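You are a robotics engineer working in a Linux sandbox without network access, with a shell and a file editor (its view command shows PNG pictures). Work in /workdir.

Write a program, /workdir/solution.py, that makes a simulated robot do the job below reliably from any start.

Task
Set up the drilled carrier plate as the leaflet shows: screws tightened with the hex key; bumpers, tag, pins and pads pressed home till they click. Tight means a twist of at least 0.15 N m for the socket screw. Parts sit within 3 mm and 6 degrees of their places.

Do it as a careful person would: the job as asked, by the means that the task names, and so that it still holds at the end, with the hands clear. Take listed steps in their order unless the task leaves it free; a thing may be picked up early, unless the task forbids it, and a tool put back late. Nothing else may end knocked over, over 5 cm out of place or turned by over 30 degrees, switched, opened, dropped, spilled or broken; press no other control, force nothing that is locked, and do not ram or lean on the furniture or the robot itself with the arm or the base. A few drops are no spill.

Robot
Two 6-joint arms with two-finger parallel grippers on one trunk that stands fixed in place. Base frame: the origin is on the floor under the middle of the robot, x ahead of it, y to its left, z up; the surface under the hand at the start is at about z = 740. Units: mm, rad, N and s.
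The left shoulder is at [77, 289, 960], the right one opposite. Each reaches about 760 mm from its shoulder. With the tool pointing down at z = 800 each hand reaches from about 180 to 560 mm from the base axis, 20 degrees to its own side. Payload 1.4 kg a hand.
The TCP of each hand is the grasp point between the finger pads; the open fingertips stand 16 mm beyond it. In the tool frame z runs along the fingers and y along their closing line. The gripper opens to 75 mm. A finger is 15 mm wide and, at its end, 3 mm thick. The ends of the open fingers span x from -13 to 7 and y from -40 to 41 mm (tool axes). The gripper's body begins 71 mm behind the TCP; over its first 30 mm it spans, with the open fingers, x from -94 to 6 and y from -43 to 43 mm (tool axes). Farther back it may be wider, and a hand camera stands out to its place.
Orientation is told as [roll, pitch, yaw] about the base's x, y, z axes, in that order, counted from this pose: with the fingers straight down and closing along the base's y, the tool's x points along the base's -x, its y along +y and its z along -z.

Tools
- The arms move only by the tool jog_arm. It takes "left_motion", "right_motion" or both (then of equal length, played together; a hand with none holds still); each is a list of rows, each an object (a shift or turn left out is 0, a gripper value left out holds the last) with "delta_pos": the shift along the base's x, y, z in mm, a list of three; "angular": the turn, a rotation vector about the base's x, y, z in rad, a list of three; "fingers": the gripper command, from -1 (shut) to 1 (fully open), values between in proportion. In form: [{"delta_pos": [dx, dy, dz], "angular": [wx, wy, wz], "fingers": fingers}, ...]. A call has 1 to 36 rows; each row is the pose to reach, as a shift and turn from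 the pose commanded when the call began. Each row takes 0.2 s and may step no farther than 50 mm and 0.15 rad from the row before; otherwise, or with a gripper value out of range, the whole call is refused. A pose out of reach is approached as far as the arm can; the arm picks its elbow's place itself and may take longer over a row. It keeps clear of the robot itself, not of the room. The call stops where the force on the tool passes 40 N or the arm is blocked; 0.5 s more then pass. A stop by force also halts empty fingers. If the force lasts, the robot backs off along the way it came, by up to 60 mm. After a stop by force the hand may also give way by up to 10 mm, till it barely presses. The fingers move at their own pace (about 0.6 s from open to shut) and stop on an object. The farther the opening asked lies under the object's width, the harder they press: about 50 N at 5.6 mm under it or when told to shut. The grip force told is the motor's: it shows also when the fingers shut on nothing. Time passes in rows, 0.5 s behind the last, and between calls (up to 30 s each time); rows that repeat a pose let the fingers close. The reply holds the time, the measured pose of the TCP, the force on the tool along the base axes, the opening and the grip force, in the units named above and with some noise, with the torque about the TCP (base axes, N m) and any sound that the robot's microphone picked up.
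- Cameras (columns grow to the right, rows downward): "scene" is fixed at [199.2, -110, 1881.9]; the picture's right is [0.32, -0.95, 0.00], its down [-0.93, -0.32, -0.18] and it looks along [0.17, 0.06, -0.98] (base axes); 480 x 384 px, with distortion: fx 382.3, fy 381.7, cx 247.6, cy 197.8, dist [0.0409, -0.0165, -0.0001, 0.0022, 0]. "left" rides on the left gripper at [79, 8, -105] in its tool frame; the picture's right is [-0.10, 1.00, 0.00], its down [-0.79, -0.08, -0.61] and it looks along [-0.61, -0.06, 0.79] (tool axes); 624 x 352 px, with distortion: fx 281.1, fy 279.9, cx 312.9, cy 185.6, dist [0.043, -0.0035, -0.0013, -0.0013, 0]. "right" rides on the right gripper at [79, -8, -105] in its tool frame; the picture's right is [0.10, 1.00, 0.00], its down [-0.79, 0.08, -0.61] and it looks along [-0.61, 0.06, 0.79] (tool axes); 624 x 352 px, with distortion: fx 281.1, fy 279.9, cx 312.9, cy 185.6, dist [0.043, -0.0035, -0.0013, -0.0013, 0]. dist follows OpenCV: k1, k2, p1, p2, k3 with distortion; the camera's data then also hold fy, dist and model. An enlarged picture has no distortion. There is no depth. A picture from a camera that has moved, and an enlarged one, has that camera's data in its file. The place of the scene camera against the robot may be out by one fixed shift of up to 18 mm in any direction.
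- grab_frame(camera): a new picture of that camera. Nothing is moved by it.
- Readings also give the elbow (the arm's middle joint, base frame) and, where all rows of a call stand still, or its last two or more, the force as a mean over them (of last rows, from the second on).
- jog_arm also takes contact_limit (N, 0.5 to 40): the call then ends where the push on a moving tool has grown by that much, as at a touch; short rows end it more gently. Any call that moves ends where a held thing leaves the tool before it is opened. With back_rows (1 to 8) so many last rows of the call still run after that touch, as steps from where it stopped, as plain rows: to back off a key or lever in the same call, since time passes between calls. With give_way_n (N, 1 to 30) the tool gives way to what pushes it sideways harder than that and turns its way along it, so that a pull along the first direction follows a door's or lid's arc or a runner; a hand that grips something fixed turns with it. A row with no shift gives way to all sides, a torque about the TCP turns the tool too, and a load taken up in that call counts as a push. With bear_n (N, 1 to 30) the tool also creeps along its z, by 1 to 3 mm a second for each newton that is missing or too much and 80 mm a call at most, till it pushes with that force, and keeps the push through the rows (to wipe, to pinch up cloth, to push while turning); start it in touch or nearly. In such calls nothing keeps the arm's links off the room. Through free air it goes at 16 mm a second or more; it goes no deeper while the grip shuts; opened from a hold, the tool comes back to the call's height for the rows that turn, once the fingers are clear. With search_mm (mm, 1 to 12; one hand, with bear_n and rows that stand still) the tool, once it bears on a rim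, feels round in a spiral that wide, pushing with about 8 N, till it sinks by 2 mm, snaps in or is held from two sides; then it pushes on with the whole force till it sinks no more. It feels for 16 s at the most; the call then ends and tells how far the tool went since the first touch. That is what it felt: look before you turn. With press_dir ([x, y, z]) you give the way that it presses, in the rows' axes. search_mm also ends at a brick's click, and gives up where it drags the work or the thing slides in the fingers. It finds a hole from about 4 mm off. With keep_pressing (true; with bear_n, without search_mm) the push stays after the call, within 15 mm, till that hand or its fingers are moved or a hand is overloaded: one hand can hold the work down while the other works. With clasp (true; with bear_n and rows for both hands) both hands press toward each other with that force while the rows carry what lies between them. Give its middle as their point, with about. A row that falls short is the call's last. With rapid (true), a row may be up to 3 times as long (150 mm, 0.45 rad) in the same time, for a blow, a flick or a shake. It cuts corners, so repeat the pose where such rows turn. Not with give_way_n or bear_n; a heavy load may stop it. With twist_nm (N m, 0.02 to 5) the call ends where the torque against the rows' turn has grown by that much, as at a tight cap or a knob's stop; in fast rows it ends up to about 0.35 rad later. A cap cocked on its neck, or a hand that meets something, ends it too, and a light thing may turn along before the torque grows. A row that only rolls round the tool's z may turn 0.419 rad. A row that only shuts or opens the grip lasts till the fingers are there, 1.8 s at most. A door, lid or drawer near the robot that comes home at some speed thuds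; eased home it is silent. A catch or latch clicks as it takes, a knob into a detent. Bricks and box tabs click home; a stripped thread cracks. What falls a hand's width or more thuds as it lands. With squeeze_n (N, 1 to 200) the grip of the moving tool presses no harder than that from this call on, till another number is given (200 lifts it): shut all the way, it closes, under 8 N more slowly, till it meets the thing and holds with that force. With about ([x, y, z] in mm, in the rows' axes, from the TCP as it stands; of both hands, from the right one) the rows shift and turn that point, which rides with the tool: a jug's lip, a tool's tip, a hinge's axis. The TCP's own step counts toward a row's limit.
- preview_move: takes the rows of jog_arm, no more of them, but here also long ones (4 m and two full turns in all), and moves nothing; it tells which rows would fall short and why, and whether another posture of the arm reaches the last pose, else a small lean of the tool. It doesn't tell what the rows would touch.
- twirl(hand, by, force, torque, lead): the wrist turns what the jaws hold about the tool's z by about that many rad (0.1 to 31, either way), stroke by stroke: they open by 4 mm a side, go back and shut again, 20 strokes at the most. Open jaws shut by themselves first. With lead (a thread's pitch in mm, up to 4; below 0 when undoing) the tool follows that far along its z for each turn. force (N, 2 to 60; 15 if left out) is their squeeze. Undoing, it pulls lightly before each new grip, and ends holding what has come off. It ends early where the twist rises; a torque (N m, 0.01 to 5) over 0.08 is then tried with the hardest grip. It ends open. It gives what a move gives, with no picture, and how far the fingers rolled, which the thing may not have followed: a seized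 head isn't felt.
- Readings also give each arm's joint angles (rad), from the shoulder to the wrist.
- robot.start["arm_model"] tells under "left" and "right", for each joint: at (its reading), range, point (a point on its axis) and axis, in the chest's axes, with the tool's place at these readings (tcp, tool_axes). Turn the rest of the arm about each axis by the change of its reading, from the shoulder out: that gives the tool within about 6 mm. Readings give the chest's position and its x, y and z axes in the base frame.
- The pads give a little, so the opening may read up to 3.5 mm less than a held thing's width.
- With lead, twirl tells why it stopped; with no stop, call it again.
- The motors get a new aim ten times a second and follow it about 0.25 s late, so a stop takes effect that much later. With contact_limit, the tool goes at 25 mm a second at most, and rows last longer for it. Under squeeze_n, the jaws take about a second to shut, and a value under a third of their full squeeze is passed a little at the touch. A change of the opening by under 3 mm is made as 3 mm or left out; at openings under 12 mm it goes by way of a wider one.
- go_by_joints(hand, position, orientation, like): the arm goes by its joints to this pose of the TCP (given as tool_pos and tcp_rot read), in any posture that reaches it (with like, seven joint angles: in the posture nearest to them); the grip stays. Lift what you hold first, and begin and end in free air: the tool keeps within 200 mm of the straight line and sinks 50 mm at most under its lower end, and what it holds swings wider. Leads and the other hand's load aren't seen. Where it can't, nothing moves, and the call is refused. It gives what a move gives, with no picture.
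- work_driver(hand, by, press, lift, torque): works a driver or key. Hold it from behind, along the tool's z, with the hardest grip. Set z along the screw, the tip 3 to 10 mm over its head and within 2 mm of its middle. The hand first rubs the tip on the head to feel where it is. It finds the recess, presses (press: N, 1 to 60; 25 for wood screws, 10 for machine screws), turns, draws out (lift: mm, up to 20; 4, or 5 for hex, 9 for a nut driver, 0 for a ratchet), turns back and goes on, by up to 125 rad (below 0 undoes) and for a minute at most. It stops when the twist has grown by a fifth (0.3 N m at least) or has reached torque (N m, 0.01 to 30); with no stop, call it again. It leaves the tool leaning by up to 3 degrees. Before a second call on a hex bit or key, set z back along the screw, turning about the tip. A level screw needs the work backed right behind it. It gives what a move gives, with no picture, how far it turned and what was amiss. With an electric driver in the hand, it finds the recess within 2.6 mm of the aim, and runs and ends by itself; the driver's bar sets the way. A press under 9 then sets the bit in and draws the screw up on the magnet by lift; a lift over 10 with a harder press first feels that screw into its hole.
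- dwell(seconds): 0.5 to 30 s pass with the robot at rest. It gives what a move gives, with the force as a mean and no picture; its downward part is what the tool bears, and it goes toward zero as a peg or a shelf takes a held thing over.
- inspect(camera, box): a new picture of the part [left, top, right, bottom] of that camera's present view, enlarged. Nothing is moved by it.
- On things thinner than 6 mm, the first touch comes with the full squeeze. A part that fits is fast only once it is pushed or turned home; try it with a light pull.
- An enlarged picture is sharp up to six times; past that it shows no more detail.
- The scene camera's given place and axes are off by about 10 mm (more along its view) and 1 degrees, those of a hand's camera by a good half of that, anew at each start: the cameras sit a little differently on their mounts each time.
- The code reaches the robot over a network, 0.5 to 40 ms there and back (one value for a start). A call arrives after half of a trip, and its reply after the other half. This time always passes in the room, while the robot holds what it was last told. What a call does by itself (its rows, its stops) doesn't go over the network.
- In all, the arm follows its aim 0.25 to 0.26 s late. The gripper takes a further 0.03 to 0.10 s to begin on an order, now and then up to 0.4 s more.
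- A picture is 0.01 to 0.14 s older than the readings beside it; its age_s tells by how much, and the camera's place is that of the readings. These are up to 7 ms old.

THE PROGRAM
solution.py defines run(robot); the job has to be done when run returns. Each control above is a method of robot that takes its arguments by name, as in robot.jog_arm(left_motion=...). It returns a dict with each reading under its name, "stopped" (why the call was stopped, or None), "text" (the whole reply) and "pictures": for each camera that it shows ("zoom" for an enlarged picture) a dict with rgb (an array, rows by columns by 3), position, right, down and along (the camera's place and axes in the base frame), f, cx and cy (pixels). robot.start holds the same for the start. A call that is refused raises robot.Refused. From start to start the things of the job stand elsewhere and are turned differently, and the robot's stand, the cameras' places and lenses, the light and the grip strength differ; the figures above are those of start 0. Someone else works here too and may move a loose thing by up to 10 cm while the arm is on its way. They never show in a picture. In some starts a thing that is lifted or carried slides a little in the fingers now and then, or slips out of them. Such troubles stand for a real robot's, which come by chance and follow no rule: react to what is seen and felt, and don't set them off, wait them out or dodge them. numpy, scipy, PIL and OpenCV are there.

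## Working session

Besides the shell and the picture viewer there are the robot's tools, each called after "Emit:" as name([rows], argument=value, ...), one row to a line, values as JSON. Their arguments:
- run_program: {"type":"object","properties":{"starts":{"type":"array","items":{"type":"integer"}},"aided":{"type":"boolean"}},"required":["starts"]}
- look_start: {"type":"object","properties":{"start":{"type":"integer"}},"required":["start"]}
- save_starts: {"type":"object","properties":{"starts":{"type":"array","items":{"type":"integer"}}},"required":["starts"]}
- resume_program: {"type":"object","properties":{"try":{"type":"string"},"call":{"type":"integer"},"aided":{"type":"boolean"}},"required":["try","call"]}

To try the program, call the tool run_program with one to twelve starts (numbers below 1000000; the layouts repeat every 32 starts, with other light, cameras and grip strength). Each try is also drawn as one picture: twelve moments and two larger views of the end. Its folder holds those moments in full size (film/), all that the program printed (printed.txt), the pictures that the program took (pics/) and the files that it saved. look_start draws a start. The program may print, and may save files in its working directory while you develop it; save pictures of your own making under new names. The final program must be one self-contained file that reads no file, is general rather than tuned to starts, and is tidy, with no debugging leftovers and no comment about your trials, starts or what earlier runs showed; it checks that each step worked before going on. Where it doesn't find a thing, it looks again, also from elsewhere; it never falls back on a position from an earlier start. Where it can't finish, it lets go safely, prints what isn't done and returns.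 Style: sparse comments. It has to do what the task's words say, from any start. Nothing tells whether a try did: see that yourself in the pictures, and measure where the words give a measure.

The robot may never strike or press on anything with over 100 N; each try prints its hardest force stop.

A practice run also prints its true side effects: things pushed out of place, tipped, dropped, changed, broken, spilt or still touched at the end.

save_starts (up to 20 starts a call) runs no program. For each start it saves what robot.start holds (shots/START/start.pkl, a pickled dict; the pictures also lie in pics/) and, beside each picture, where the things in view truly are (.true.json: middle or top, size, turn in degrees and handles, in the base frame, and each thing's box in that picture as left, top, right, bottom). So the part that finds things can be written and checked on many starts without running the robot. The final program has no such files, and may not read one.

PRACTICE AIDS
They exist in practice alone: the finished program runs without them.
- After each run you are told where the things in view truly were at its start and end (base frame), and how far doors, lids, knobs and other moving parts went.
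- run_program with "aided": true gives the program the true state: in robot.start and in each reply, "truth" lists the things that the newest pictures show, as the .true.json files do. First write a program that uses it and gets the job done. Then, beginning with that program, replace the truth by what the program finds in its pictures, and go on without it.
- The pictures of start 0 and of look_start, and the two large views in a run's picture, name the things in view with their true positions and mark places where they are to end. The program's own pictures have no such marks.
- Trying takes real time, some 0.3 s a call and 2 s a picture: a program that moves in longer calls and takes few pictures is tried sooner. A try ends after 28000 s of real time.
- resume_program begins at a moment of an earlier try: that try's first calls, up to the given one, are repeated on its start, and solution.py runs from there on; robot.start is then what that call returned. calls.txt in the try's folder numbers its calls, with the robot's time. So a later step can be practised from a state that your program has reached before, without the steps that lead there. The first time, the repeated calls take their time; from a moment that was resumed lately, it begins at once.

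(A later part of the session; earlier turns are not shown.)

Emit:
run_program(starts=[224,225,226,227,228,229,230,231,232,233,234,235])

```text
start 224: the program ran to its end; ended at 1496 s after 947 calls; force stops 0; side effects: none; picture: runs/035_start224/film.png
truly, at the start (base frame, mm): tall rest post middle [414.0, 237.0, 776.0], turned -124.0 degrees; tall rest post middle [291.0, 165.0, 776.0], turned 169.0 degrees; short rest post middle [289.0, 355.0, 766.0], turned 116.0 degrees; short rest post middle [275.0, 302.0, 766.0], turned -35.0 degrees; end guide middle [464.0, -449.0, 749.0], turned -19.0 degrees; end guide middle [655.0, -388.0, 749.0], turned 153.0 degrees; rest pad middle [597.0, -49.0, 747.0], turned 4.0 degrees; rest pad middle [496.0, -141.0, 747.0], turned 92.0 degrees; rest pad middle [340.0, -182.0, 755.0], turned 68.0 degrees; rest pad middle [280.0, -227.0, 747.0], turned -113.0 degrees; thin locating pin middle [407.0, 338.0, 792.0], turned -89.0 degrees; thick locating pin middle [350.0, 500.0, 752.0], turned 113.0 degrees; round data tag middle [442.0, 457.0, 751.0], turned 156.0 degrees; corner bumper middle [413.0, -359.0, 757.0], turned 11.0 degrees; corner bumper middle [498.0, -195.0, 749.0], turned 140.0 degrees; corner bumper middle [572.0, -209.0, 749.0], turned -111.0 degrees
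truly, at the end (base frame, mm): tall rest post middle [497.0, -30.0, 790.0], turned -142.0 degrees; tall rest post middle [498.0, 129.0, 790.0], turned -163.0 degrees; end guide middle [449.0, -74.0, 777.0], turned -90.0 degrees; end guide middle [450.0, 174.0, 777.0], turned 90.0 degrees; rest pad middle [498.0, 129.0, 826.0], turned -12.0 degrees; rest pad middle [402.0, 130.0, 806.0], turned 74.0 degrees; rest pad middle [402.0, 14.0, 806.0], turned 66.0 degrees; rest pad middle [497.0, -30.0, 826.0], turned -160.0 degrees; thin locating pin middle [454.0, 90.0, 799.0], turned -45.0 degrees; thick locating pin middle [454.0, 10.0, 799.0], turned 75.0 degrees; round data tag middle [398.0, 76.0, 770.0], turned 153.0 degrees; corner bumper middle [380.0, -84.0, 777.0], turned -73.0 degrees; corner bumper middle [520.0, -84.0, 777.0], turned 61.0 degrees; corner bumper middle [520.0, 184.0, 777.0], turned 148.0 degrees; corner bumper middle [380.0, 184.0, 777.0], turned 45.0 degrees; socket screw middle [450.0, 179.0, 777.0], turned 114.0 degrees
The plate is set up.

start 225: the program ran to its end; ended at 1785 s after 1146 calls; force stops 0; side effects: none; picture: runs/035_start225/film.png
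truly, at the start (base frame, mm): tall rest post middle [346.0, 155.0, 776.0], turned 49.0 degrees; tall rest post middle [630.0, 102.0, 776.0], turned 17.0 degrees; short rest post middle [634.0, 42.0, 766.0], turned -161.0 degrees; short rest post middle [329.0, -52.0, 766.0], turned -28.0 degrees; end guide middle [589.0, -251.0, 749.0], turned 69.0 degrees; end guide middle [715.0, -405.0, 749.0], turned -98.0 degrees; rest pad middle [638.0, -349.0, 747.0], turned 13.0 degrees; rest pad middle [358.0, -150.0, 747.0], turned -36.0 degrees; rest pad middle [479.0, -446.0, 755.0], turned 80.0 degrees; rest pad middle [318.0, -374.0, 747.0], turned -8.0 degrees; thin locating pin middle [484.0, 213.0, 792.0], turned -91.0 degrees; thick locating pin middle [427.0, 357.0, 752.0], turned 14.0 degrees; round data tag middle [467.0, 418.0, 751.0], turned -27.0 degrees; corner bumper middle [688.0, -343.0, 749.0], turned -42.0 degrees; corner bumper middle [331.0, -316.0, 749.0], turned 161.0 degrees; corner bumper middle [460.0, -571.0, 749.0], turned 93.0 degrees
truly, at the end (base frame, mm): tall rest post middle [547.0, 29.0, 790.0], turned -9.0 degrees; tall rest post middle [547.0, -130.0, 790.0], turned -27.0 degrees; short rest post middle [451.0, 29.0, 781.0], turned -139.0 degrees; short rest post middle [451.0, -87.0, 781.0], turned -27.0 degrees; end guide middle [499.0, -175.0, 777.0], turned -90.0 degrees; end guide middle [498.0, 74.0, 777.0], turned 90.0 degrees; rest pad middle [547.0, 29.0, 826.0], turned 28.0 degrees; rest pad middle [547.0, -130.0, 826.0], turned -20.0 degrees; rest pad middle [451.0, -87.0, 806.0], turned -175.0 degrees; rest pad middle [451.0, 29.0, 806.0], turned 2.0 degrees; thin locating pin middle [503.0, -11.0, 799.0], turned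 -89.0 degrees; thick locating pin middle [503.0, -91.0, 799.0], turned 136.0 degrees; round data tag middle [447.0, -25.0, 770.0], turned 33.0 degrees; corner bumper middle [568.0, 84.0, 777.0], turned -13.0 degrees; corner bumper middle [429.0, -185.0, 777.0], turned 163.0 degrees; corner bumper middle [569.0, -184.0, 777.0], turned 95.0 degrees
the bumper is not where it was
The plate is set up.

start 226: the program ran to its end; ended at 1526 s after 1023 calls; force stops 0; side effects: none; picture: runs/035_start226/film.png
truly, at the start (base frame, mm): tall rest post middle [378.0, 228.0, 776.0], turned -94.0 degrees; tall rest post middle [348.0, 35.0, 776.0], turned -137.0 degrees; short rest post middle [350.0, 307.0, 766.0], turned -11.0 degrees; short rest post middle [352.0, 172.0, 766.0], turned -82.0 degrees; end guide middle [466.0, -428.0, 749.0], turned -17.0 degrees; end guide middle [578.0, -262.0, 749.0], turned -5.0 degrees; rest pad middle [362.0, -438.0, 747.0], turned -135.0 degrees; rest pad middle [485.0, -209.0, 755.0], turned -102.0 degrees; rest pad middle [332.0, -243.0, 747.0], turned -134.0 degrees; rest pad middle [545.0, -152.0, 747.0], turned 98.0 degrees; thin locating pin middle [465.0, 347.0, 792.0], turned -85.0 degrees; thick locating pin middle [308.0, 351.0, 752.0], turned 86.0 degrees; round data tag middle [333.0, 120.0, 751.0], turned -125.0 degrees; corner bumper middle [323.0, -55.0, 749.0], turned 33.0 degrees; corner bumper middle [612.0, -148.0, 749.0], turned 43.0 degrees; corner bumper middle [724.0, -324.0, 749.0], turned 57.0 degrees
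truly, at the end (base frame, mm): tall rest post middle [547.0, 130.0, 790.0], turned -79.0 degrees; tall rest post middle [547.0, -30.0, 790.0], turned -79.0 degrees; short rest post middle [452.0, 14.0, 781.0], turned -11.0 degrees; short rest post middle [452.0, 130.0, 781.0], turned -112.0 degrees; end guide middle [499.0, -74.0, 777.0], turned -90.0 degrees; end guide middle [500.0, 174.0, 777.0], turned 90.0 degrees; rest pad middle [452.0, 130.0, 806.0], turned -106.0 degrees; rest pad middle [452.0, 14.0, 806.0], turned -103.0 degrees; rest pad middle [547.0, -30.0, 826.0], turned -103.0 degrees; rest pad middle [547.0, 130.0, 826.0], turned 142.0 degrees; thin locating pin middle [504.0, 90.0, 799.0], turned -86.0 degrees; thick locating pin middle [503.0, 10.0, 799.0], turned 60.0 degrees; round data tag middle [448.0, 76.0, 770.0], turned -110.0 degrees; corner bumper middle [430.0, 184.0, 777.0], turned 32.0 degrees; corner bumper middle [570.0, -84.0, 777.0], turned 43.0 degrees; corner bumper middle [570.0, 184.0, 777.0], turned 39.0 degrees
The plate is set up.

start 227: the program ran to its end; ended at 1606 s after 1046 calls; force stops 0; side effects: none; picture: runs/035_start227/film.png
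truly, at the start (base frame, mm): tall rest post middle [481.0, 454.0, 776.0], turned 47.0 degrees; tall rest post middle [671.0, 17.0, 776.0], turned 165.0 degrees; short rest post middle [388.0, 455.0, 766.0], turned 85.0 degrees; short rest post middle [658.0, 90.0, 766.0], turned -135.0 degrees; end guide middle [336.0, -87.0, 749.0], turned -8.0 degrees; end guide middle [643.0, -232.0, 749.0], turned 11.0 degrees; rest pad middle [364.0, -13.0, 747.0], turned -139.0 degrees; rest pad middle [396.0, -481.0, 747.0], turned -130.0 degrees; rest pad middle [657.0, -322.0, 747.0], turned -167.0 degrees; rest pad middle [540.0, -322.0, 747.0], turned -164.0 degrees; thin locating pin middle [455.0, 280.0, 792.0], turned -90.0 degrees; thick locating pin middle [365.0, 143.0, 752.0], turned 133.0 degrees; round data tag middle [452.0, 391.0, 751.0], turned -149.0 degrees; corner bumper middle [313.0, -247.0, 749.0], turned -26.0 degrees; corner bumper middle [660.0, -32.0, 749.0], turned 86.0 degrees; corner bumper middle [707.0, -328.0, 749.0], turned 81.0 degrees
truly, at the end (base frame, mm): tall rest post middle [547.0, 80.0, 790.0], turned 64.0 degrees; tall rest post middle [547.0, -80.0, 790.0], turned 169.0 degrees; short rest post middle [451.0, -36.0, 781.0], turned 74.0 degrees; short rest post middle [451.0, 80.0, 781.0], turned -119.0 degrees; end guide middle [499.0, 125.0, 777.0], turned 90.0 degrees; end guide middle [500.0, -124.0, 777.0], turned -90.0 degrees; rest pad middle [451.0, 80.0, 806.0], turned -62.0 degrees; rest pad middle [451.0, -36.0, 806.0], turned -128.0 degrees; rest pad middle [547.0, 80.0, 826.0], turned -121.0 degrees; rest pad middle [547.0, -80.0, 826.0], turned -163.0 degrees; thin locating pin middle [503.0, 40.0, 799.0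], turned -88.0 degrees; thick locating pin middle [504.0, -40.0, 799.0], turned 120.0 degrees; round data tag middle [447.0, 26.0, 770.0], turned -147.0 degrees; corner bumper middle [570.0, -134.0, 777.0], turned 21.0 degrees; corner bumper middle [569.0, 134.0, 777.0], turned 75.0 degrees; corner bumper middle [429.0, 134.0, 777.0], turned 82.0 degrees
stopped in row 4 (left hand): the held thing left the tool; the commanded pose is now the measured one
The plate is set up.

start 228: the program ran to its end; ended at 3289 s after 1458 calls; force stops 1, the hardest at 40 N; side effects: none; picture: runs/035_start228/film.png
truly, at the start (base frame, mm): tall rest post middle [297.0, 173.0, 776.0], turned -7.0 degrees; tall rest post middle [460.0, 402.0, 776.0], turned 180.0 degrees; short rest post middle [297.0, 282.0, 766.0], turned -129.0 degrees; short rest post middle [319.0, 55.0, 766.0], turned -164.0 degrees; end guide middle [309.0, -135.0, 749.0], turned -119.0 degrees; end guide middle [619.0, -240.0, 749.0], turned 75.0 degrees; rest pad middle [489.0, -427.0, 747.0], turned 40.0 degrees; rest pad middle [624.0, -84.0, 747.0], turned 85.0 degrees; rest pad middle [418.0, -282.0, 755.0], turned 35.0 degrees; rest pad middle [530.0, -334.0, 747.0], turned -179.0 degrees; thin locating pin middle [429.0, 256.0, 792.0], turned -89.0 degrees; thick locating pin middle [363.0, 406.0, 752.0], turned 166.0 degrees; round data tag middle [432.0, 202.0, 762.0], turned 85.0 degrees; corner bumper middle [526.0, -283.0, 749.0], turned -54.0 degrees; corner bumper middle [453.0, -510.0, 749.0], turned 77.0 degrees; corner bumper middle [551.0, -200.0, 749.0], turned -130.0 degrees
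truly, at the end (base frame, mm): tall rest post middle [297.0, 173.0, 776.0], turned -7.0 degrees; short rest post middle [402.0, -36.0, 781.0], turned -102.0 degrees; short rest post middle [319.0, 55.0, 766.0], turned -164.0 degrees; end guide middle [309.0, -135.0, 749.0], turned -119.0 degrees; end guide middle [285.0, -22.0, 749.0], turned -175.0 degrees; rest pad middle [489.0, -427.0, 747.0], turned 40.0 degrees; rest pad middle [418.0, -282.0, 755.0], turned 35.0 degrees; rest pad middle [530.0, -334.0, 747.0], turned -179.0 degrees; thin locating pin middle [455.0, 40.0, 799.0], turned -45.0 degrees; thick locating pin middle [412.0, 228.0, 773.0], turned 93.0 degrees; round data tag middle [398.0, 26.0, 770.0], turned 127.0 degrees; corner bumper middle [297.0, -77.0, 749.0], turned 127.0 degrees; corner bumper middle [453.0, -510.0, 749.0], turned 77.0 degrees; corner bumper middle [551.0, -200.0, 749.0], turned -130.0 degrees; corner bumper middle [613.0, -306.0, 749.0], turned -66.0 degrees; socket screw middle [315.0, -17.0, 745.0], turned -172.0 degrees
the end guide is not where it was
stopped in row 5 (right hand): the held thing left the tool; the commanded pose is now the measured one
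right is not seen
right is not seen
right is not seen
right is not seen
right is not seen
right is not seen
right is not seen
right is not seen
right is not seen
right is not seen
the bumper is not where it was
the bumper is not where it was
the bumper is not where it was
the bumper is not where it was
stopped in row 11 (left hand): the arm was blocked; the commanded pose is now the measured one
corner 4 is not seen
corner 2 is not seen
corner 2 is not seen
corner 2 is not seen
corner 2 is not seen
corner 2 is not seen
corner 2 is not seen
corner 4 is not seen
corner 4 is not seen
corner 4 is not seen
corner 4 is not seen
corner 4 is not seen
corner 4 is not seen
corner 4 is not seen
corner 4 is not seen
corner 4 is not seen
corner 4 is not seen
corner 4 is not seen
corner 4 is not seen
the other hand missed the thick pin
the other hand missed the thick pin
the other hand missed the thick pin
the other hand missed the thick pin
the other hand missed the thick pin
the other hand missed the thick pin
stopped in row 11 (left hand): the arm was blocked; the commanded pose is now the measured one
stopped in row 15 (left hand): the arm was blocked; the commanded pose is now the measured one
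no gold post can be brought to its place
stopped in row 7 (left hand): the arm was blocked; the commanded pose is now the measured one
Not done: end guide at left, end guide at right, screw at left, screw at right, bumper at corner 1, bumper at corner 2, bumper at corner 3, bumper at corner 4, thick pin at thick, gold post at D, black post at A, black post at C, pad at D, pad at E, pad at A, pad at C.

start 229: the program ran to its end; ended at 1782 s after 1187 calls; force stops 0; side effects: none; picture: runs/035_start229/film.png
truly, at the start (base frame, mm): tall rest post middle [382.0, 91.0, 776.0], turned -12.0 degrees; tall rest post middle [390.0, 339.0, 776.0], turned 31.0 degrees; short rest post middle [664.0, 476.0, 766.0], turned 179.0 degrees; short rest post middle [387.0, 249.0, 766.0], turned 167.0 degrees; end guide middle [594.0, -388.0, 749.0], turned 110.0 degrees; end guide middle [663.0, -219.0, 749.0], turned -137.0 degrees; rest pad middle [378.0, -203.0, 747.0], turned -127.0 degrees; rest pad middle [407.0, 22.0, 747.0], turned 148.0 degrees; rest pad middle [662.0, -140.0, 747.0], turned 105.0 degrees; rest pad middle [448.0, -183.0, 755.0], turned -165.0 degrees; thin locating pin middle [505.0, 380.0, 792.0], turned -90.0 degrees; thick locating pin middle [458.0, 512.0, 752.0], turned -45.0 degrees; round data tag middle [456.0, 289.0, 750.0], turned 76.0 degrees; corner bumper middle [381.0, -113.0, 749.0], turned -19.0 degrees; corner bumper middle [696.0, 86.0, 749.0], turned 14.0 degrees; corner bumper middle [451.0, -119.0, 757.0], turned 1.0 degrees
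truly, at the end (base frame, mm): tall rest post middle [598.0, 20.0, 790.0], turned -43.0 degrees; tall rest post middle [597.0, 180.0, 790.0], turned -27.0 degrees; end guide middle [550.0, -24.0, 777.0], turned -90.0 degrees; end guide middle [549.0, 224.0, 777.0], turned 90.0 degrees; rest pad middle [502.0, 180.0, 806.0], turned -51.0 degrees; rest pad middle [597.0, 180.0, 826.0], turned 148.0 degrees; rest pad middle [598.0, 20.0, 826.0], turned 129.0 degrees; rest pad middle [502.0, 64.0, 806.0], turned 128.0 degrees; thin locating pin middle [554.0, 140.0, 799.0], turned -89.0 degrees; thick locating pin middle [554.0, 60.0, 799.0], turned 122.0 degrees; round data tag middle [498.0, 126.0, 770.0], turned 50.0 degrees; corner bumper middle [619.0, 234.0, 777.0], turned 30.0 degrees; corner bumper middle [479.0, 234.0, 777.0], turned 29.0 degrees; corner bumper middle [480.0, -34.0, 777.0], turned -44.0 degrees; corner bumper middle [620.0, -34.0, 777.0], turned -22.0 degrees; socket screw middle [549.0, 229.0, 777.0], turned 121.0 degrees
stopped in row 4 (right hand): the held thing left the tool; the commanded pose is now the measured one
the end guide is not where it was
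the bumper has turned in the fingers
the bumper has turned in the fingers
The plate is set up.

start 230: the program ran to its end; ended at 1479 s after 997 calls; force stops 0; side effects: none; picture: runs/035_start230/film.png
truly, at the start (base frame, mm): tall rest post middle [342.0, 475.0, 776.0], turned 178.0 degrees; tall rest post middle [253.0, 222.0, 776.0], turned -108.0 degrees; short rest post middle [571.0, 260.0, 766.0], turned -168.0 degrees; short rest post middle [466.0, 361.0, 766.0], turned 89.0 degrees; end guide middle [540.0, -204.0, 749.0], turned 171.0 degrees; end guide middle [545.0, -62.0, 749.0], turned 24.0 degrees; rest pad middle [453.0, -159.0, 747.0], turned -120.0 degrees; rest pad middle [558.0, -345.0, 747.0], turned 113.0 degrees; rest pad middle [244.0, -271.0, 747.0], turned -131.0 degrees; rest pad middle [226.0, -114.0, 747.0], turned -81.0 degrees; thin locating pin middle [347.0, 359.0, 792.0], turned -88.0 degrees; thick locating pin middle [436.0, 508.0, 752.0], turned 7.0 degrees; round data tag middle [323.0, 528.0, 751.0], turned -136.0 degrees; corner bumper middle [472.0, -108.0, 749.0], turned -54.0 degrees; corner bumper middle [268.0, -32.0, 749.0], turned 32.0 degrees; corner bumper middle [533.0, 187.0, 749.0], turned 70.0 degrees
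truly, at the end (base frame, mm): tall rest post middle [448.0, 20.0, 790.0], turned 162.0 degrees; tall rest post middle [447.0, 180.0, 790.0], turned -109.0 degrees; short rest post middle [351.0, 180.0, 781.0], turned 163.0 degrees; short rest post middle [352.0, 64.0, 781.0], turned 147.0 degrees; end guide middle [400.0, -24.0, 777.0], turned -90.0 degrees; end guide middle [399.0, 224.0, 777.0], turned 90.0 degrees; rest pad middle [447.0, 180.0, 826.0], turned 157.0 degrees; rest pad middle [351.0, 180.0, 806.0], turned -35.0 degrees; thin locating pin middle [403.0, 140.0, 799.0], turned -94.0 degrees; thick locating pin middle [403.0, 60.0, 799.0], turned 135.0 degrees; round data tag middle [347.0, 126.0, 769.0], turned 164.0 degrees; corner bumper middle [469.0, 234.0, 777.0], turned -40.0 degrees; corner bumper middle [329.0, 234.0, 777.0], turned 25.0 degrees; socket screw middle [399.0, 229.0, 777.0], turned 31.0 degrees; blue parts block middle [347.0, 359.0, 750.0], turned -88.0 degrees; hex key middle [551.0, 398.0, 796.0], turned -107.0 degrees
The plate is set up.

start 231: the program ran to its end; ended at 1656 s after 1105 calls; force stops 1, the hardest at 40 N; side effects: none; picture: runs/035_start231/film.png
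truly, at the start (base frame, mm): tall rest post middle [586.0, 388.0, 776.0], turned 1.0 degrees; tall rest post middle [331.0, 428.0, 776.0], turned -127.0 degrees; short rest post middle [334.0, 539.0, 766.0], turned -63.0 degrees; short rest post middle [342.0, 321.0, 766.0], turned -94.0 degrees; end guide middle [420.0, -332.0, 749.0], turned -30.0 degrees; end guide middle [570.0, -162.0, 749.0], turned 75.0 degrees; rest pad middle [621.0, -222.0, 747.0], turned -16.0 degrees; rest pad middle [327.0, 145.0, 747.0], turned -150.0 degrees; rest pad middle [336.0, 48.0, 747.0], turned -167.0 degrees; rest pad middle [656.0, -84.0, 747.0], turned 133.0 degrees; thin locating pin middle [474.0, 401.0, 792.0], turned -88.0 degrees; thick locating pin middle [476.0, 550.0, 752.0], turned -66.0 degrees; round data tag middle [382.0, 262.0, 751.0], turned 1.0 degrees; corner bumper middle [756.0, -187.0, 749.0], turned -36.0 degrees; corner bumper middle [335.0, -113.0, 749.0], turned 62.0 degrees; corner bumper middle [645.0, 14.0, 749.0], turned -129.0 degrees
truly, at the end (base frame, mm): tall rest post middle [548.0, 70.0, 790.0], turned -16.0 degrees; tall rest post middle [548.0, 230.0, 790.0], turned -113.0 degrees; end guide middle [500.0, 274.0, 777.0], turned 90.0 degrees; end guide middle [500.0, 26.0, 777.0], turned -90.0 degrees; rest pad middle [548.0, 70.0, 826.0], turned -1.0 degrees; rest pad middle [452.0, 230.0, 806.0], turned -152.0 degrees; rest pad middle [452.0, 114.0, 806.0], turned 117.0 degrees; rest pad middle [548.0, 230.0, 826.0], turned 117.0 degrees; thin locating pin middle [504.0, 190.0, 799.0], turned -90.0 degrees; thick locating pin middle [504.0, 110.0, 799.0], turned 135.0 degrees; round data tag middle [448.0, 176.0, 770.0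], turned 0.0 degrees; corner bumper middle [570.0, 284.0, 777.0], turned -49.0 degrees; corner bumper middle [430.0, 284.0, 778.0], turned 20.0 degrees; corner bumper middle [570.0, 16.0, 777.0], turned -144.0 degrees; corner bumper middle [430.0, 16.0, 777.0], turned 135.0 degrees; socket screw middle [500.0, 279.0, 777.0], turned 134.0 degrees
The plate is set up.

start 232: the program ran to its end; ended at 1973 s after 1205 calls; force stops 0; side effects: none; picture: runs/035_start232/film.png
truly, at the start (base frame, mm): tall rest post middle [413.0, 245.0, 776.0], turned 91.0 degrees; tall rest post middle [712.0, 87.0, 776.0], turned -88.0 degrees; short rest post middle [395.0, 119.0, 766.0], turned 1.0 degrees; short rest post middle [352.0, 261.0, 766.0], turned -108.0 degrees; end guide middle [497.0, -401.0, 749.0], turned -102.0 degrees; end guide middle [733.0, -219.0, 749.0], turned -11.0 degrees; rest pad middle [662.0, -183.0, 747.0], turned 75.0 degrees; rest pad middle [621.0, -103.0, 747.0], turned -19.0 degrees; rest pad middle [433.0, 45.0, 747.0], turned 54.0 degrees; rest pad middle [426.0, -48.0, 747.0], turned 7.0 degrees; thin locating pin middle [493.0, 357.0, 792.0], turned -89.0 degrees; thick locating pin middle [407.0, 545.0, 752.0], turned 21.0 degrees; round data tag middle [360.0, 341.0, 751.0], turned -179.0 degrees; corner bumper middle [684.0, -54.0, 749.0], turned -38.0 degrees; corner bumper middle [352.0, 38.0, 749.0], turned 133.0 degrees; corner bumper middle [359.0, -105.0, 749.0], turned 133.0 degrees
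truly, at the end (base frame, mm): tall rest post middle [597.0, 180.0, 790.0], turned 32.0 degrees; tall rest post middle [598.0, 21.0, 790.0], turned -90.0 degrees; end guide middle [549.0, 224.0, 777.0], turned 90.0 degrees; end guide middle [550.0, -24.0, 777.0], turned -90.0 degrees; rest pad middle [597.0, 180.0, 826.0], turned 76.0 degrees; rest pad middle [598.0, 21.0, 826.0], turned -40.0 degrees; rest pad middle [502.0, 64.0, 806.0], turned 54.0 degrees; rest pad middle [502.0, 180.0, 806.0], turned 7.0 degrees; thin locating pin middle [554.0, 140.0, 799.0], turned -90.0 degrees; thick locating pin middle [554.0, 60.0, 799.0], turned 150.0 degrees; round data tag middle [498.0, 126.0, 770.0], turned -148.0 degrees; corner bumper middle [620.0, -33.0, 777.0], turned -52.0 degrees; corner bumper middle [619.0, 235.0, 777.0], turned 135.0 degrees; corner bumper middle [479.0, 234.0, 777.0], turned 106.0 degrees; corner bumper middle [480.0, -34.0, 777.0], turned -42.0 degrees; socket screw middle [549.0, 229.0, 777.0], turned 160.0 degrees
the screw is not where it was
stopped in row 1 (right hand): the held thing left the tool; the commanded pose is now the measured one
The plate is set up.

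start 233: the program ran to its end; ended at 1488 s after 983 calls; force stops 0; side effects: none; picture: runs/035_start233/film.png
truly, at the start (base frame, mm): tall rest post middle [280.0, 471.0, 776.0], turned 140.0 degrees; tall rest post middle [235.0, 396.0, 776.0], turned 166.0 degrees; short rest post middle [232.0, 147.0, 766.0], turned -101.0 degrees; short rest post middle [349.0, 503.0, 766.0], turned -94.0 degrees; end guide middle [495.0, -138.0, 749.0], turned -94.0 degrees; end guide middle [484.0, -437.0, 749.0], turned -25.0 degrees; rest pad middle [244.0, 69.0, 747.0], turned -35.0 degrees; rest pad middle [216.0, -14.0, 747.0], turned -96.0 degrees; rest pad middle [461.0, -201.0, 747.0], turned 78.0 degrees; rest pad middle [232.0, -238.0, 747.0], turned 80.0 degrees; thin locating pin middle [355.0, 330.0, 792.0], turned -90.0 degrees; thick locating pin middle [210.0, 300.0, 752.0], turned 135.0 degrees; round data tag middle [300.0, 239.0, 750.0], turned 133.0 degrees; corner bumper middle [227.0, -172.0, 749.0], turned 82.0 degrees; corner bumper middle [323.0, -435.0, 749.0], turned 138.0 degrees; corner bumper middle [215.0, -370.0, 749.0], turned -80.0 degrees
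truly, at the end (base frame, mm): tall rest post middle [448.0, -30.0, 790.0], turned 125.0 degrees; tall rest post middle [448.0, 130.0, 790.0], turned 165.0 degrees; short rest post middle [351.0, 130.0, 781.0], turned -41.0 degrees; short rest post middle [352.0, 13.0, 781.0], turned -95.0 degrees; end guide middle [400.0, -75.0, 777.0], turned -90.0 degrees; end guide middle [399.0, 174.0, 777.0], turned 90.0 degrees; rest pad middle [351.0, 130.0, 806.0], turned 40.0 degrees; rest pad middle [448.0, 130.0, 826.0], turned -37.0 degrees; rest pad middle [448.0, -30.0, 826.0], turned 18.0 degrees; rest pad middle [352.0, 13.0, 806.0], turned 93.0 degrees; thin locating pin middle [404.0, 90.0, 799.0], turned -93.0 degrees; thick locating pin middle [404.0, 10.0, 799.0], turned 90.0 degrees; round data tag middle [348.0, 76.0, 770.0], turned -10.0 degrees; corner bumper middle [470.0, -84.0, 777.0], turned 3.0 degrees; corner bumper middle [329.0, 184.0, 777.0], turned -146.0 degrees; corner bumper middle [330.0, -84.0, 777.0], turned -75.0 degrees
the end guide is not where it was
The plate is set up.

start 234: the program ran to its end; ended at 1560 s after 1037 calls; force stops 0; side effects: none; picture: runs/035_start234/film.png
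truly, at the start (base frame, mm): tall rest post middle [274.0, 504.0, 776.0], turned 168.0 degrees; tall rest post middle [558.0, 154.0, 776.0], turned 11.0 degrees; short rest post middle [250.0, 326.0, 766.0], turned 68.0 degrees; short rest post middle [422.0, 491.0, 750.0], turned -5.0 degrees; end guide middle [525.0, -153.0, 749.0], turned 168.0 degrees; end guide middle [546.0, -305.0, 749.0], turned 139.0 degrees; rest pad middle [525.0, 49.0, 747.0], turned -92.0 degrees; rest pad middle [452.0, -95.0, 747.0], turned -24.0 degrees; rest pad middle [453.0, -153.0, 747.0], turned -127.0 degrees; rest pad middle [236.0, -279.0, 747.0], turned -130.0 degrees; thin locating pin middle [377.0, 375.0, 792.0], turned -94.0 degrees; thick locating pin middle [254.0, 230.0, 752.0], turned -46.0 degrees; round data tag middle [400.0, 524.0, 751.0], turned -79.0 degrees; corner bumper middle [253.0, -224.0, 749.0], turned 31.0 degrees; corner bumper middle [339.0, -176.0, 757.0], turned 149.0 degrees; corner bumper middle [304.0, -415.0, 749.0], turned 156.0 degrees
truly, at the end (base frame, mm): tall rest post middle [447.0, 180.0, 790.0], turned 167.0 degrees; tall rest post middle [448.0, 20.0, 790.0], turned -5.0 degrees; short rest post middle [352.0, 64.0, 781.0], turned -169.0 degrees; end guide middle [399.0, 224.0, 777.0], turned 90.0 degrees; end guide middle [400.0, -24.0, 777.0], turned -90.0 degrees; rest pad middle [447.0, 180.0, 826.0], turned -108.0 degrees; rest pad middle [352.0, 64.0, 806.0], turned -52.0 degrees; rest pad middle [448.0, 20.0, 826.0], turned 169.0 degrees; thin locating pin middle [404.0, 140.0, 799.0], turned -99.0 degrees; thick locating pin middle [404.0, 60.0, 799.0], turned 136.0 degrees; round data tag middle [348.0, 126.0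, 770.0], turned -65.0 degrees; corner bumper middle [330.0, -34.0, 777.0], turned 149.0 degrees; corner bumper middle [470.0, -34.0, 777.0], turned 128.0 degrees; corner bumper middle [469.0, 234.0, 777.0], turned 90.0 degrees; socket screw middle [399.0, 229.0, 777.0], turned -172.0 degrees; socket screw middle [400.0, -29.0, 777.0], turned 94.0 degrees
The plate is set up.

start 235: the program ran to its end; ended at 1830 s after 1137 calls; force stops 0; side effects: none; picture: runs/035_start235/film.png
truly, at the start (base frame, mm): tall rest post middle [447.0, 449.0, 776.0], turned 164.0 degrees; tall rest post middle [518.0, 494.0, 776.0], turned 58.0 degrees; short rest post middle [404.0, 247.0, 766.0], turned -79.0 degrees; short rest post middle [620.0, 373.0, 766.0], turned 140.0 degrees; end guide middle [704.0, -219.0, 749.0], turned -113.0 degrees; end guide middle [709.0, -362.0, 749.0], turned 52.0 degrees; rest pad middle [710.0, -114.0, 747.0], turned -49.0 degrees; rest pad middle [520.0, -351.0, 755.0], turned -133.0 degrees; rest pad middle [505.0, -242.0, 755.0], turned 124.0 degrees; rest pad middle [389.0, -263.0, 747.0], turned -50.0 degrees; thin locating pin middle [524.0, 324.0, 792.0], turned -90.0 degrees; thick locating pin middle [410.0, 158.0, 752.0], turned -149.0 degrees; round data tag middle [378.0, 112.0, 751.0], turned -60.0 degrees; corner bumper middle [692.0, 10.0, 749.0], turned -47.0 degrees; corner bumper middle [561.0, -451.0, 749.0], turned -36.0 degrees; corner bumper middle [478.0, -295.0, 757.0], turned 123.0 degrees
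truly, at the end (base frame, mm): tall rest post middle [597.0, 130.0, 790.0], turned 104.0 degrees; tall rest post middle [597.0, -30.0, 790.0], turned 29.0 degrees; short rest post middle [501.0, 130.0, 781.0], turned -108.0 degrees; end guide middle [549.0, 174.0, 777.0], turned 90.0 degrees; end guide middle [550.0, -74.0, 777.0], turned -90.0 degrees; rest pad middle [597.0, 130.0, 826.0], turned -64.0 degrees; rest pad middle [597.0, -30.0, 826.0], turned -87.0 degrees; rest pad middle [501.0, 13.0, 806.0], turned 124.0 degrees; rest pad middle [501.0, 130.0, 806.0], turned 10.0 degrees; thin locating pin middle [553.0, 90.0, 799.0], turned -90.0 degrees; thick locating pin middle [553.0, 10.0, 799.0], turned -14.0 degrees; round data tag middle [497.0, 76.0, 770.0], turned 60.0 degrees; corner bumper middle [619.0, 184.0, 777.0], turned -74.0 degrees; corner bumper middle [479.0, 184.0, 777.0], turned 3.0 degrees; corner bumper middle [479.0, -84.0, 777.0], turned 94.0 degrees; corner bumper middle [619.0, -84.0, 777.0], turned 120.0 degrees
The plate is set up.
```

```bash
cd /workdir; ls runs/035_start228 runs/035_start228/pics | head -30; cat runs/035_start228/printed.txt | head -20; head -120 runs/035_start228/calls.txt | cut -c1-200
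```

```text
runs/035_start228:
calls.txt
film
film.png
pics
printed.txt
solution.py

runs/035_start228/pics:
000_left.json
000_left.png
000_right.json
000_right.png
000_scene.json
000_scene.png
005_left.json
005_left.png
006_zoom.json
006_zoom.png
007_zoom.json
007_zoom.png
009_left.json
009_left.png
012_left.json
012_left.png
014_left.json
014_left.png
016_left.json
016_left.png
019_left.json
the end guide is not where it was
stopped in row 5 (right hand): the held thing left the tool; the commanded pose is now the measured one
right is not seen
right is not seen
right is not seen
right is not seen
right is not seen
right is not seen
right is not seen
right is not seen
right is not seen
right is not seen
the bumper is not where it was
the bumper is not where it was
the bumper is not where it was
the bumper is not where it was
stopped in row 11 (left hand): the arm was blocked; the commanded pose is now the measured one
corner 4 is not seen
corner 2 is not seen
corner 2 is not seen
1 3.2 s jog_arm
2 5.5 s jog_arm
3 6.5 s dwell
4 6.5 s grab_frame
5 6.7 s inspect
6 6.7 s inspect
7 8.7 s jog_arm
8 8.7 s grab_frame
9 10.8 s jog_arm
10 10.8 s grab_frame
11 12.9 s jog_arm
12 13.0 s grab_frame
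13 15.1 s jog_arm
14 15.1 s grab_frame
15 17.1 s jog_arm
16 17.1 s grab_frame
17 19.2 s jog_arm
18 19.2 s grab_frame
19 21.4 s jog_arm
20 21.4 s grab_frame
21 23.5 s jog_arm
22 23.5 s grab_frame
23 28.4 s jog_arm
24 28.4 s grab_frame
25 31.4 s jog_arm
26 31.4 s grab_frame
27 34.9 s jog_arm
28 34.9 s grab_frame
29 36.9 s jog_arm
30 36.9 s grab_frame
31 40.0 s jog_arm
32 40.0 s grab_frame
33 45.1 s jog_arm
34 45.1 s grab_frame
35 47.1 s jog_arm
36 47.1 s grab_frame
37 50.6 s jog_arm
38 51.6 s dwell
39 51.7 s grab_frame
40 51.8 s inspect
41 51.8 s inspect
42 53.8 s jog_arm
43 53.8 s grab_frame
44 55.9 s jog_arm
45 56.0 s grab_frame
46 58.1 s jog_arm
47 58.1 s grab_frame
48 60.2 s jog_arm
49 60.3 s grab_frame
50 62.2 s jog_arm
51 62.2 s grab_frame
52 64.3 s jog_arm
53 64.3 s grab_frame
54 66.5 s jog_arm
55 66.5 s grab_frame
56 68.6 s jog_arm
57 68.7 s grab_frame
58 75.4 s jog_arm
59 75.4 s grab_frame
60 78.1 s jog_arm
61 78.1 s grab_frame
62 80.1 s jog_arm
63 80.1 s grab_frame
64 84.6 s jog_arm
65 84.6 s grab_frame
66 86.6 s jog_arm
67 86.6 s grab_frame
68 88.5 s jog_arm
69 88.5 s grab_frame
70 90.9 s jog_arm
71 90.9 s grab_frame
72 94.8 s jog_arm
73 114.0 s jog_arm
74 114.0 s grab_frame
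75 117.8 s jog_arm
76 117.8 s grab_frame
77 121.5 s jog_arm
78 121.5 s grab_frame
79 125.7 s jog_arm
80 129.1 s jog_arm
81 129.2 s grab_frame
82 133.0 s jog_arm
83 136.2 s jog_arm
84 136.3 s grab_frame
85 169.6 s jog_arm
86 173.9 s jog_arm
87 173.9 s grab_frame
88 173.9 s inspect
89 178.4 s jog_arm
90 184.1 s jog_arm
91 184.2 s grab_frame
92 184.2 s inspect
93 187.0 s jog_arm
94 187.0 s grab_frame
95 187.1 s inspect
96 190.1 s jog_arm
97 190.1 s grab_frame
98 190.1 s inspect
99 192.8 s jog_arm
100 192.8 s grab_frame
101 195.7 s jog_arm
102 195.7 s grab_frame
103 198.1 s jog_arm
104 198.1 s grab_frame
105 202.3 s jog_arm
106 204.9 s jog_arm
107 205.0 s grab_frame
108 207.8 s jog_arm
109 211.3 s jog_arm
110 211.3 s grab_frame
111 244.6 s jog_arm
112 248.7 s jog_arm
113 248.7 s grab_frame
114 248.8 s inspect
115 252.2 s jog_arm
116 252.2 s grab_frame
117 252.3 s inspect
118 257.2 s jog_arm
119 257.2 s grab_frame
120 257.3 s inspect
```

View /workdir/runs/035_start228/film.png

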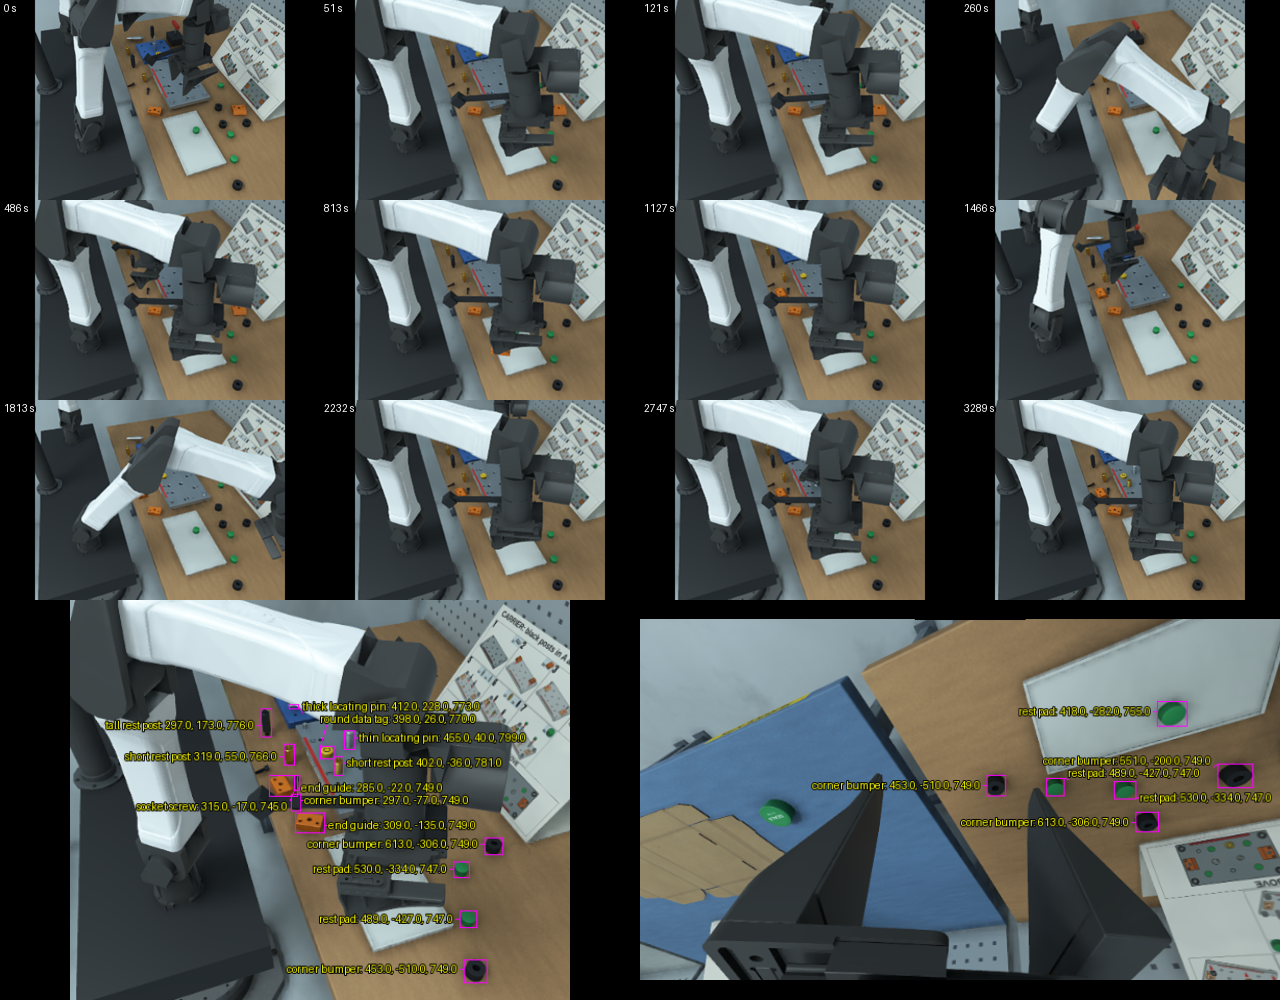

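View /workdir/runs/035_start235/film.png

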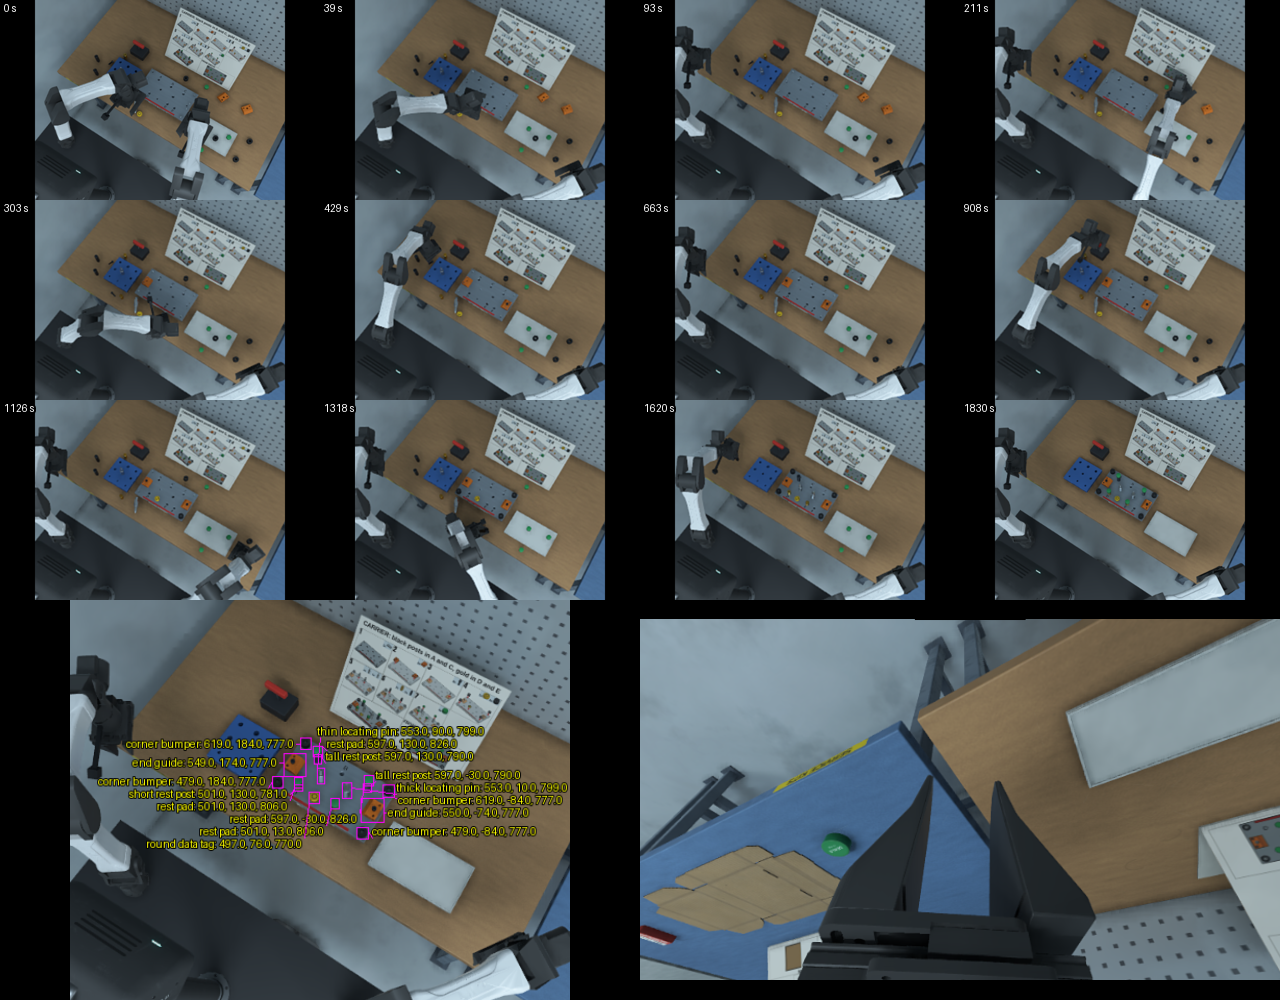

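```bash
cd /workdir; grep -n "is not seen" solution.py; grep -n "def survey" -A62 solution.py | cut -c1-170; ls runs/035_start228/pics | sed -n 1,400p | grep png | tr '\n' ' '
```

```text
2290:            raise Astray(f'{seat.name} is not seen')
2472:            raise Trouble(f'the {seat.name} screw is not seen in its hole')
1905:    def survey(self):
1906-        """Look over the bench, calibrate on the plate, and find the things."""
1907-        views = []
1908-        for arm in self.arms:
1909-            self.swing(arm, parked(arm), 75)
1910-        for arm in self.arms:
1911-            own, plate = self.sweep(arm)
1912-            poses = self.calibration_poses(arm, plate)
1913-            while poses:
1914-                self.swing(arm, poses.pop(int(np.argmin([abs(q - arm.goal).max() for q in poses]))))
1915-                own.append(arm.look())
1916-            self.swing(arm, parked(arm))
1917-            arm.match_readings(own)
1918-            views += own
1919-        self.world = World(learn_arms(self.arms, views), views)
1920-        self.stock_take(views)
1921-
1922-    def look_at(self, spot, earlier=(), enlarged=False):
1923-        """Pictures of the spot from well above the things, from a side that the earlier views lack."""
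1924-        room, options = Room(self.world), []
1925-        sides = [unit(view.pose[:3, 3] - spot) for view in earlier if norm(view.pose[:3, 3] - spot) < 330]
1926-        for arm in self.arms:
1927-            if arm.held is None:
1928-                draws = self.rng.uniform((-0.6, -0.4, -1.6, 200, -0.4), (0.5, 0.4, 1.6, 380, 0.1), (300, 5))
1929-                tools = np.array([arm.viewing(spot, rz(heading(spot - arm.base)) @ ry(-tilt) @ rx(side) @ rz(roll) @ DOWN, far, (0, up, 1))
1930-                                  for tilt, side, roll, far, up in draws])
1931-                good = (arm.slack(tools) > 0.2) & (tools[:, 2, 3] > 880) & (tools[:, 1, 3] * np.sign(arm.base[1]) > -130)
1932-                good[good] = room.lack(tools[good], hand_cloud(arm, 75), 3) < -15
1933-                for M, far in zip(tools[good], draws[good, 3]):
1934-                    side = unit((M @ arm.eye)[:3, 3] - spot)
1935-                    cost = (far / 150 - 2 * side[2] - 1.5 * min([0.6] + [angle(side, old) for old in sides])
1936-                            + 0.25 * abs(arm.rough(M) - arm.goal).max())
1937-                    options.append((cost, arm, M))
1938-        if not options:
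1939-            return []
1940-        _, arm, M = min(options, key=lambda option: option[0])
1941-        self.travel(arm, M, 75)
1942-        return [arm.look()] + [arm.look(spot + box(-50, 50, -50, 50, -10, 30)) for _ in range(enlarged)]
1943-
1944-    def look_round(self, views, count):
1945-        """More pictures, of the stretches of the bench that the views show least."""
1946-        world, grid = self.world, self.world.grid(25)[1:, 1:].reshape(-1, 3) + 15 * EZ
1947-        grid = grid[(grid[:, 0] > 190) & (np.min([norm((grid - base)[:, :2], axis=1) for base in BASES.values()], axis=0) < 760)]
1948-        for thing in world.all(LEAFLET):
1949-            at = apply(inv(thing.pose), grid)
1950-            grid = grid[(at[:, 0] < -100) | (abs(at[:, 1]) > 230)]
1951-        seen = sum((world.coverage(view, grid) for view in views), np.zeros(len(grid)))
1952-        near = np.exp(-(norm(grid[:, None] - grid, axis=2) / 90) ** 2)
1953-        for _ in range(count):
1954-            i = np.argmax(near @ np.exp(-seen))
1955-            new = self.look_at(grid[i], views)
1956-            seen += 0.3 * near[i] + sum(world.coverage(view, grid) for view in new)
1957-            views += new
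1958-
1959-    def stock_take(self, views):
1960-        """Find every thing, looking again where one is missing or unsure."""
1961-        world = self.world
1962-        self.look_round(views, 5)
1963-        for attempt in range(3):
1964-            world.find_missing(views)
1965-            unsure = [thing for thing in world.things if not thing.sure]
1966-            if attempt == 2 or not unsure and not world.missing():
1967-                break
000_left.png 000_right.png 000_scene.png 005_left.png 006_zoom.png 007_zoom.png 009_left.png 012_left.png 014_left.png 016_left.png 019_left.png 021_left.png 023_left.png 026_left.png 028_left.png 031_left.png 033_left.png 036_left.png 038_left.png 041_left.png 043_left.png 047_right.png 048_zoom.png 049_zoom.png 051_right.png 054_right.png 056_right.png 058_right.png 061_right.png 063_right.png 065_right.png 068_right.png 071_right.png 073_right.png 075_right.png 078_right.png 080_right.png 082_right.png 085_right.png 089_left.png 091_left.png 094_left.png 098_right.png 1000_zoom.png 1001_right.png 1002_zoom.png 1006_left.png 1008_left.png 1010_left.png 1013_right.png 1014_zoom.png 1015_right.png 1016_zoom.png 1020_left.png 1022_left.png 1024_left.png 1027_right.png 1028_zoom.png 1029_right.png 102_left.png 1030_zoom.png 1034_left.png 1036_left.png 1038_left.png 1041_right.png 1042_zoom.png 1043_right.png 1044_zoom.png 1048_left.png 1050_left.png 1053_left.png 1056_right.png 1057_zoom.png 1058_right.png 1059_zoom.png 1063_left.png 1065_left.png 1067_left.png 106_right.png 1070_right.png 1071_zoom.png 1072_right.png 1073_zoom.png 1077_left.png 1079_left.png 107_zoom.png 1081_left.png 1084_right.png 1085_zoom.png 1086_right.png 1087_zoom.png 1091_left.png 1093_left.png 1095_left.png 1098_right.png 1099_zoom.png 1100_right.png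 1101_zoom.png 1105_left.png 1107_left.png 1109_left.png 1112_zoom.png 1119_zoom.png 111_left.png 1121_zoom.png 1126_zoom.png 1128_left.png 1129_zoom.png 112_zoom.png 1131_left.png 1132_zoom.png 1146_left.png 1147_zoom.png 1149_zoom.png 114_left.png 1151_zoom.png 1157_zoom.png 1159_zoom.png 115_zoom.png 1161_zoom.png 1162_zoom.png 1164_zoom.png 1177_zoom.png 1179_zoom.png 117_left.png 1180_zoom.png 1182_zoom.png 118_zoom.png 1195_zoom.png 1200_left.png 1203_left.png 1206_right.png 1209_zoom.png 120_left.png 1211_zoom.png 1216_zoom.png 1218_zoom.png 1220_zoom.png 1221_zoom.png 1223_zoom.png 1236_zoom.png 1238_zoom.png 1239_zoom.png 123_left.png 1241_zoom.png 1254_zoom.png 1259_left.png 125_left.png 1262_right.png 1265_left.png 1267_zoom.png 1269_zoom.png 1275_zoom.png 1278_zoom.png 1280_zoom.png 1281_zoom.png 1283_zoom.png 128_right.png 1296_zoom.png 1298_zoom.png 1299_zoom.png 1301_zoom.png 1314_zoom.png 1320_right.png 1323_left.png 1325_left.png 1327_zoom.png 1329_zoom.png 132_left.png 1334_zoom.png 1336_left.png 1337_zoom.png 1339_left.png 1340_zoom.png 1350_left.png 1351_zoom.png 1353_left.png 1356_right.png 1363_right.png 1366_left.png 1368_left.png 136_right.png 1370_left.png 1373_left.png 1376_right.png 1379_left.png 137_zoom.png 1382_right.png 1385_left.png 1388_right.png 1389_zoom.png 1391_right.png 1392_zoom.png 1394_right.png 1395_zoom.png 1397_right.png 139_right.png 1400_left.png 1402_left.png 1404_left.png 
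```

```bash
cd /workdir; python - <<'E'
import cv2, glob, numpy as np, os
fs=sorted(glob.glob('runs/035_start228/pics/*.png'), key=lambda f:int(os.path.basename(f).split('_')[0]))
print(len(fs))
sel=[f for f in fs if int(os.path.basename(f).split('_')[0])<=75][:40]
ims=[]
for f in sel:
    im=cv2.resize(cv2.imread(f),(312,190)); cv2.putText(im,os.path.basename(f)[:-4],(3,14),0,0.5,(0,255,255),1); ims.append(im)
while len(ims)%5: ims.append(np.zeros_like(ims[0]))
cv2.imwrite('/tmp/m228a.png',np.vstack([np.hstack(ims[i:i+5]) for i in range(0,len(ims),5)]))
E
```

```text
625
```

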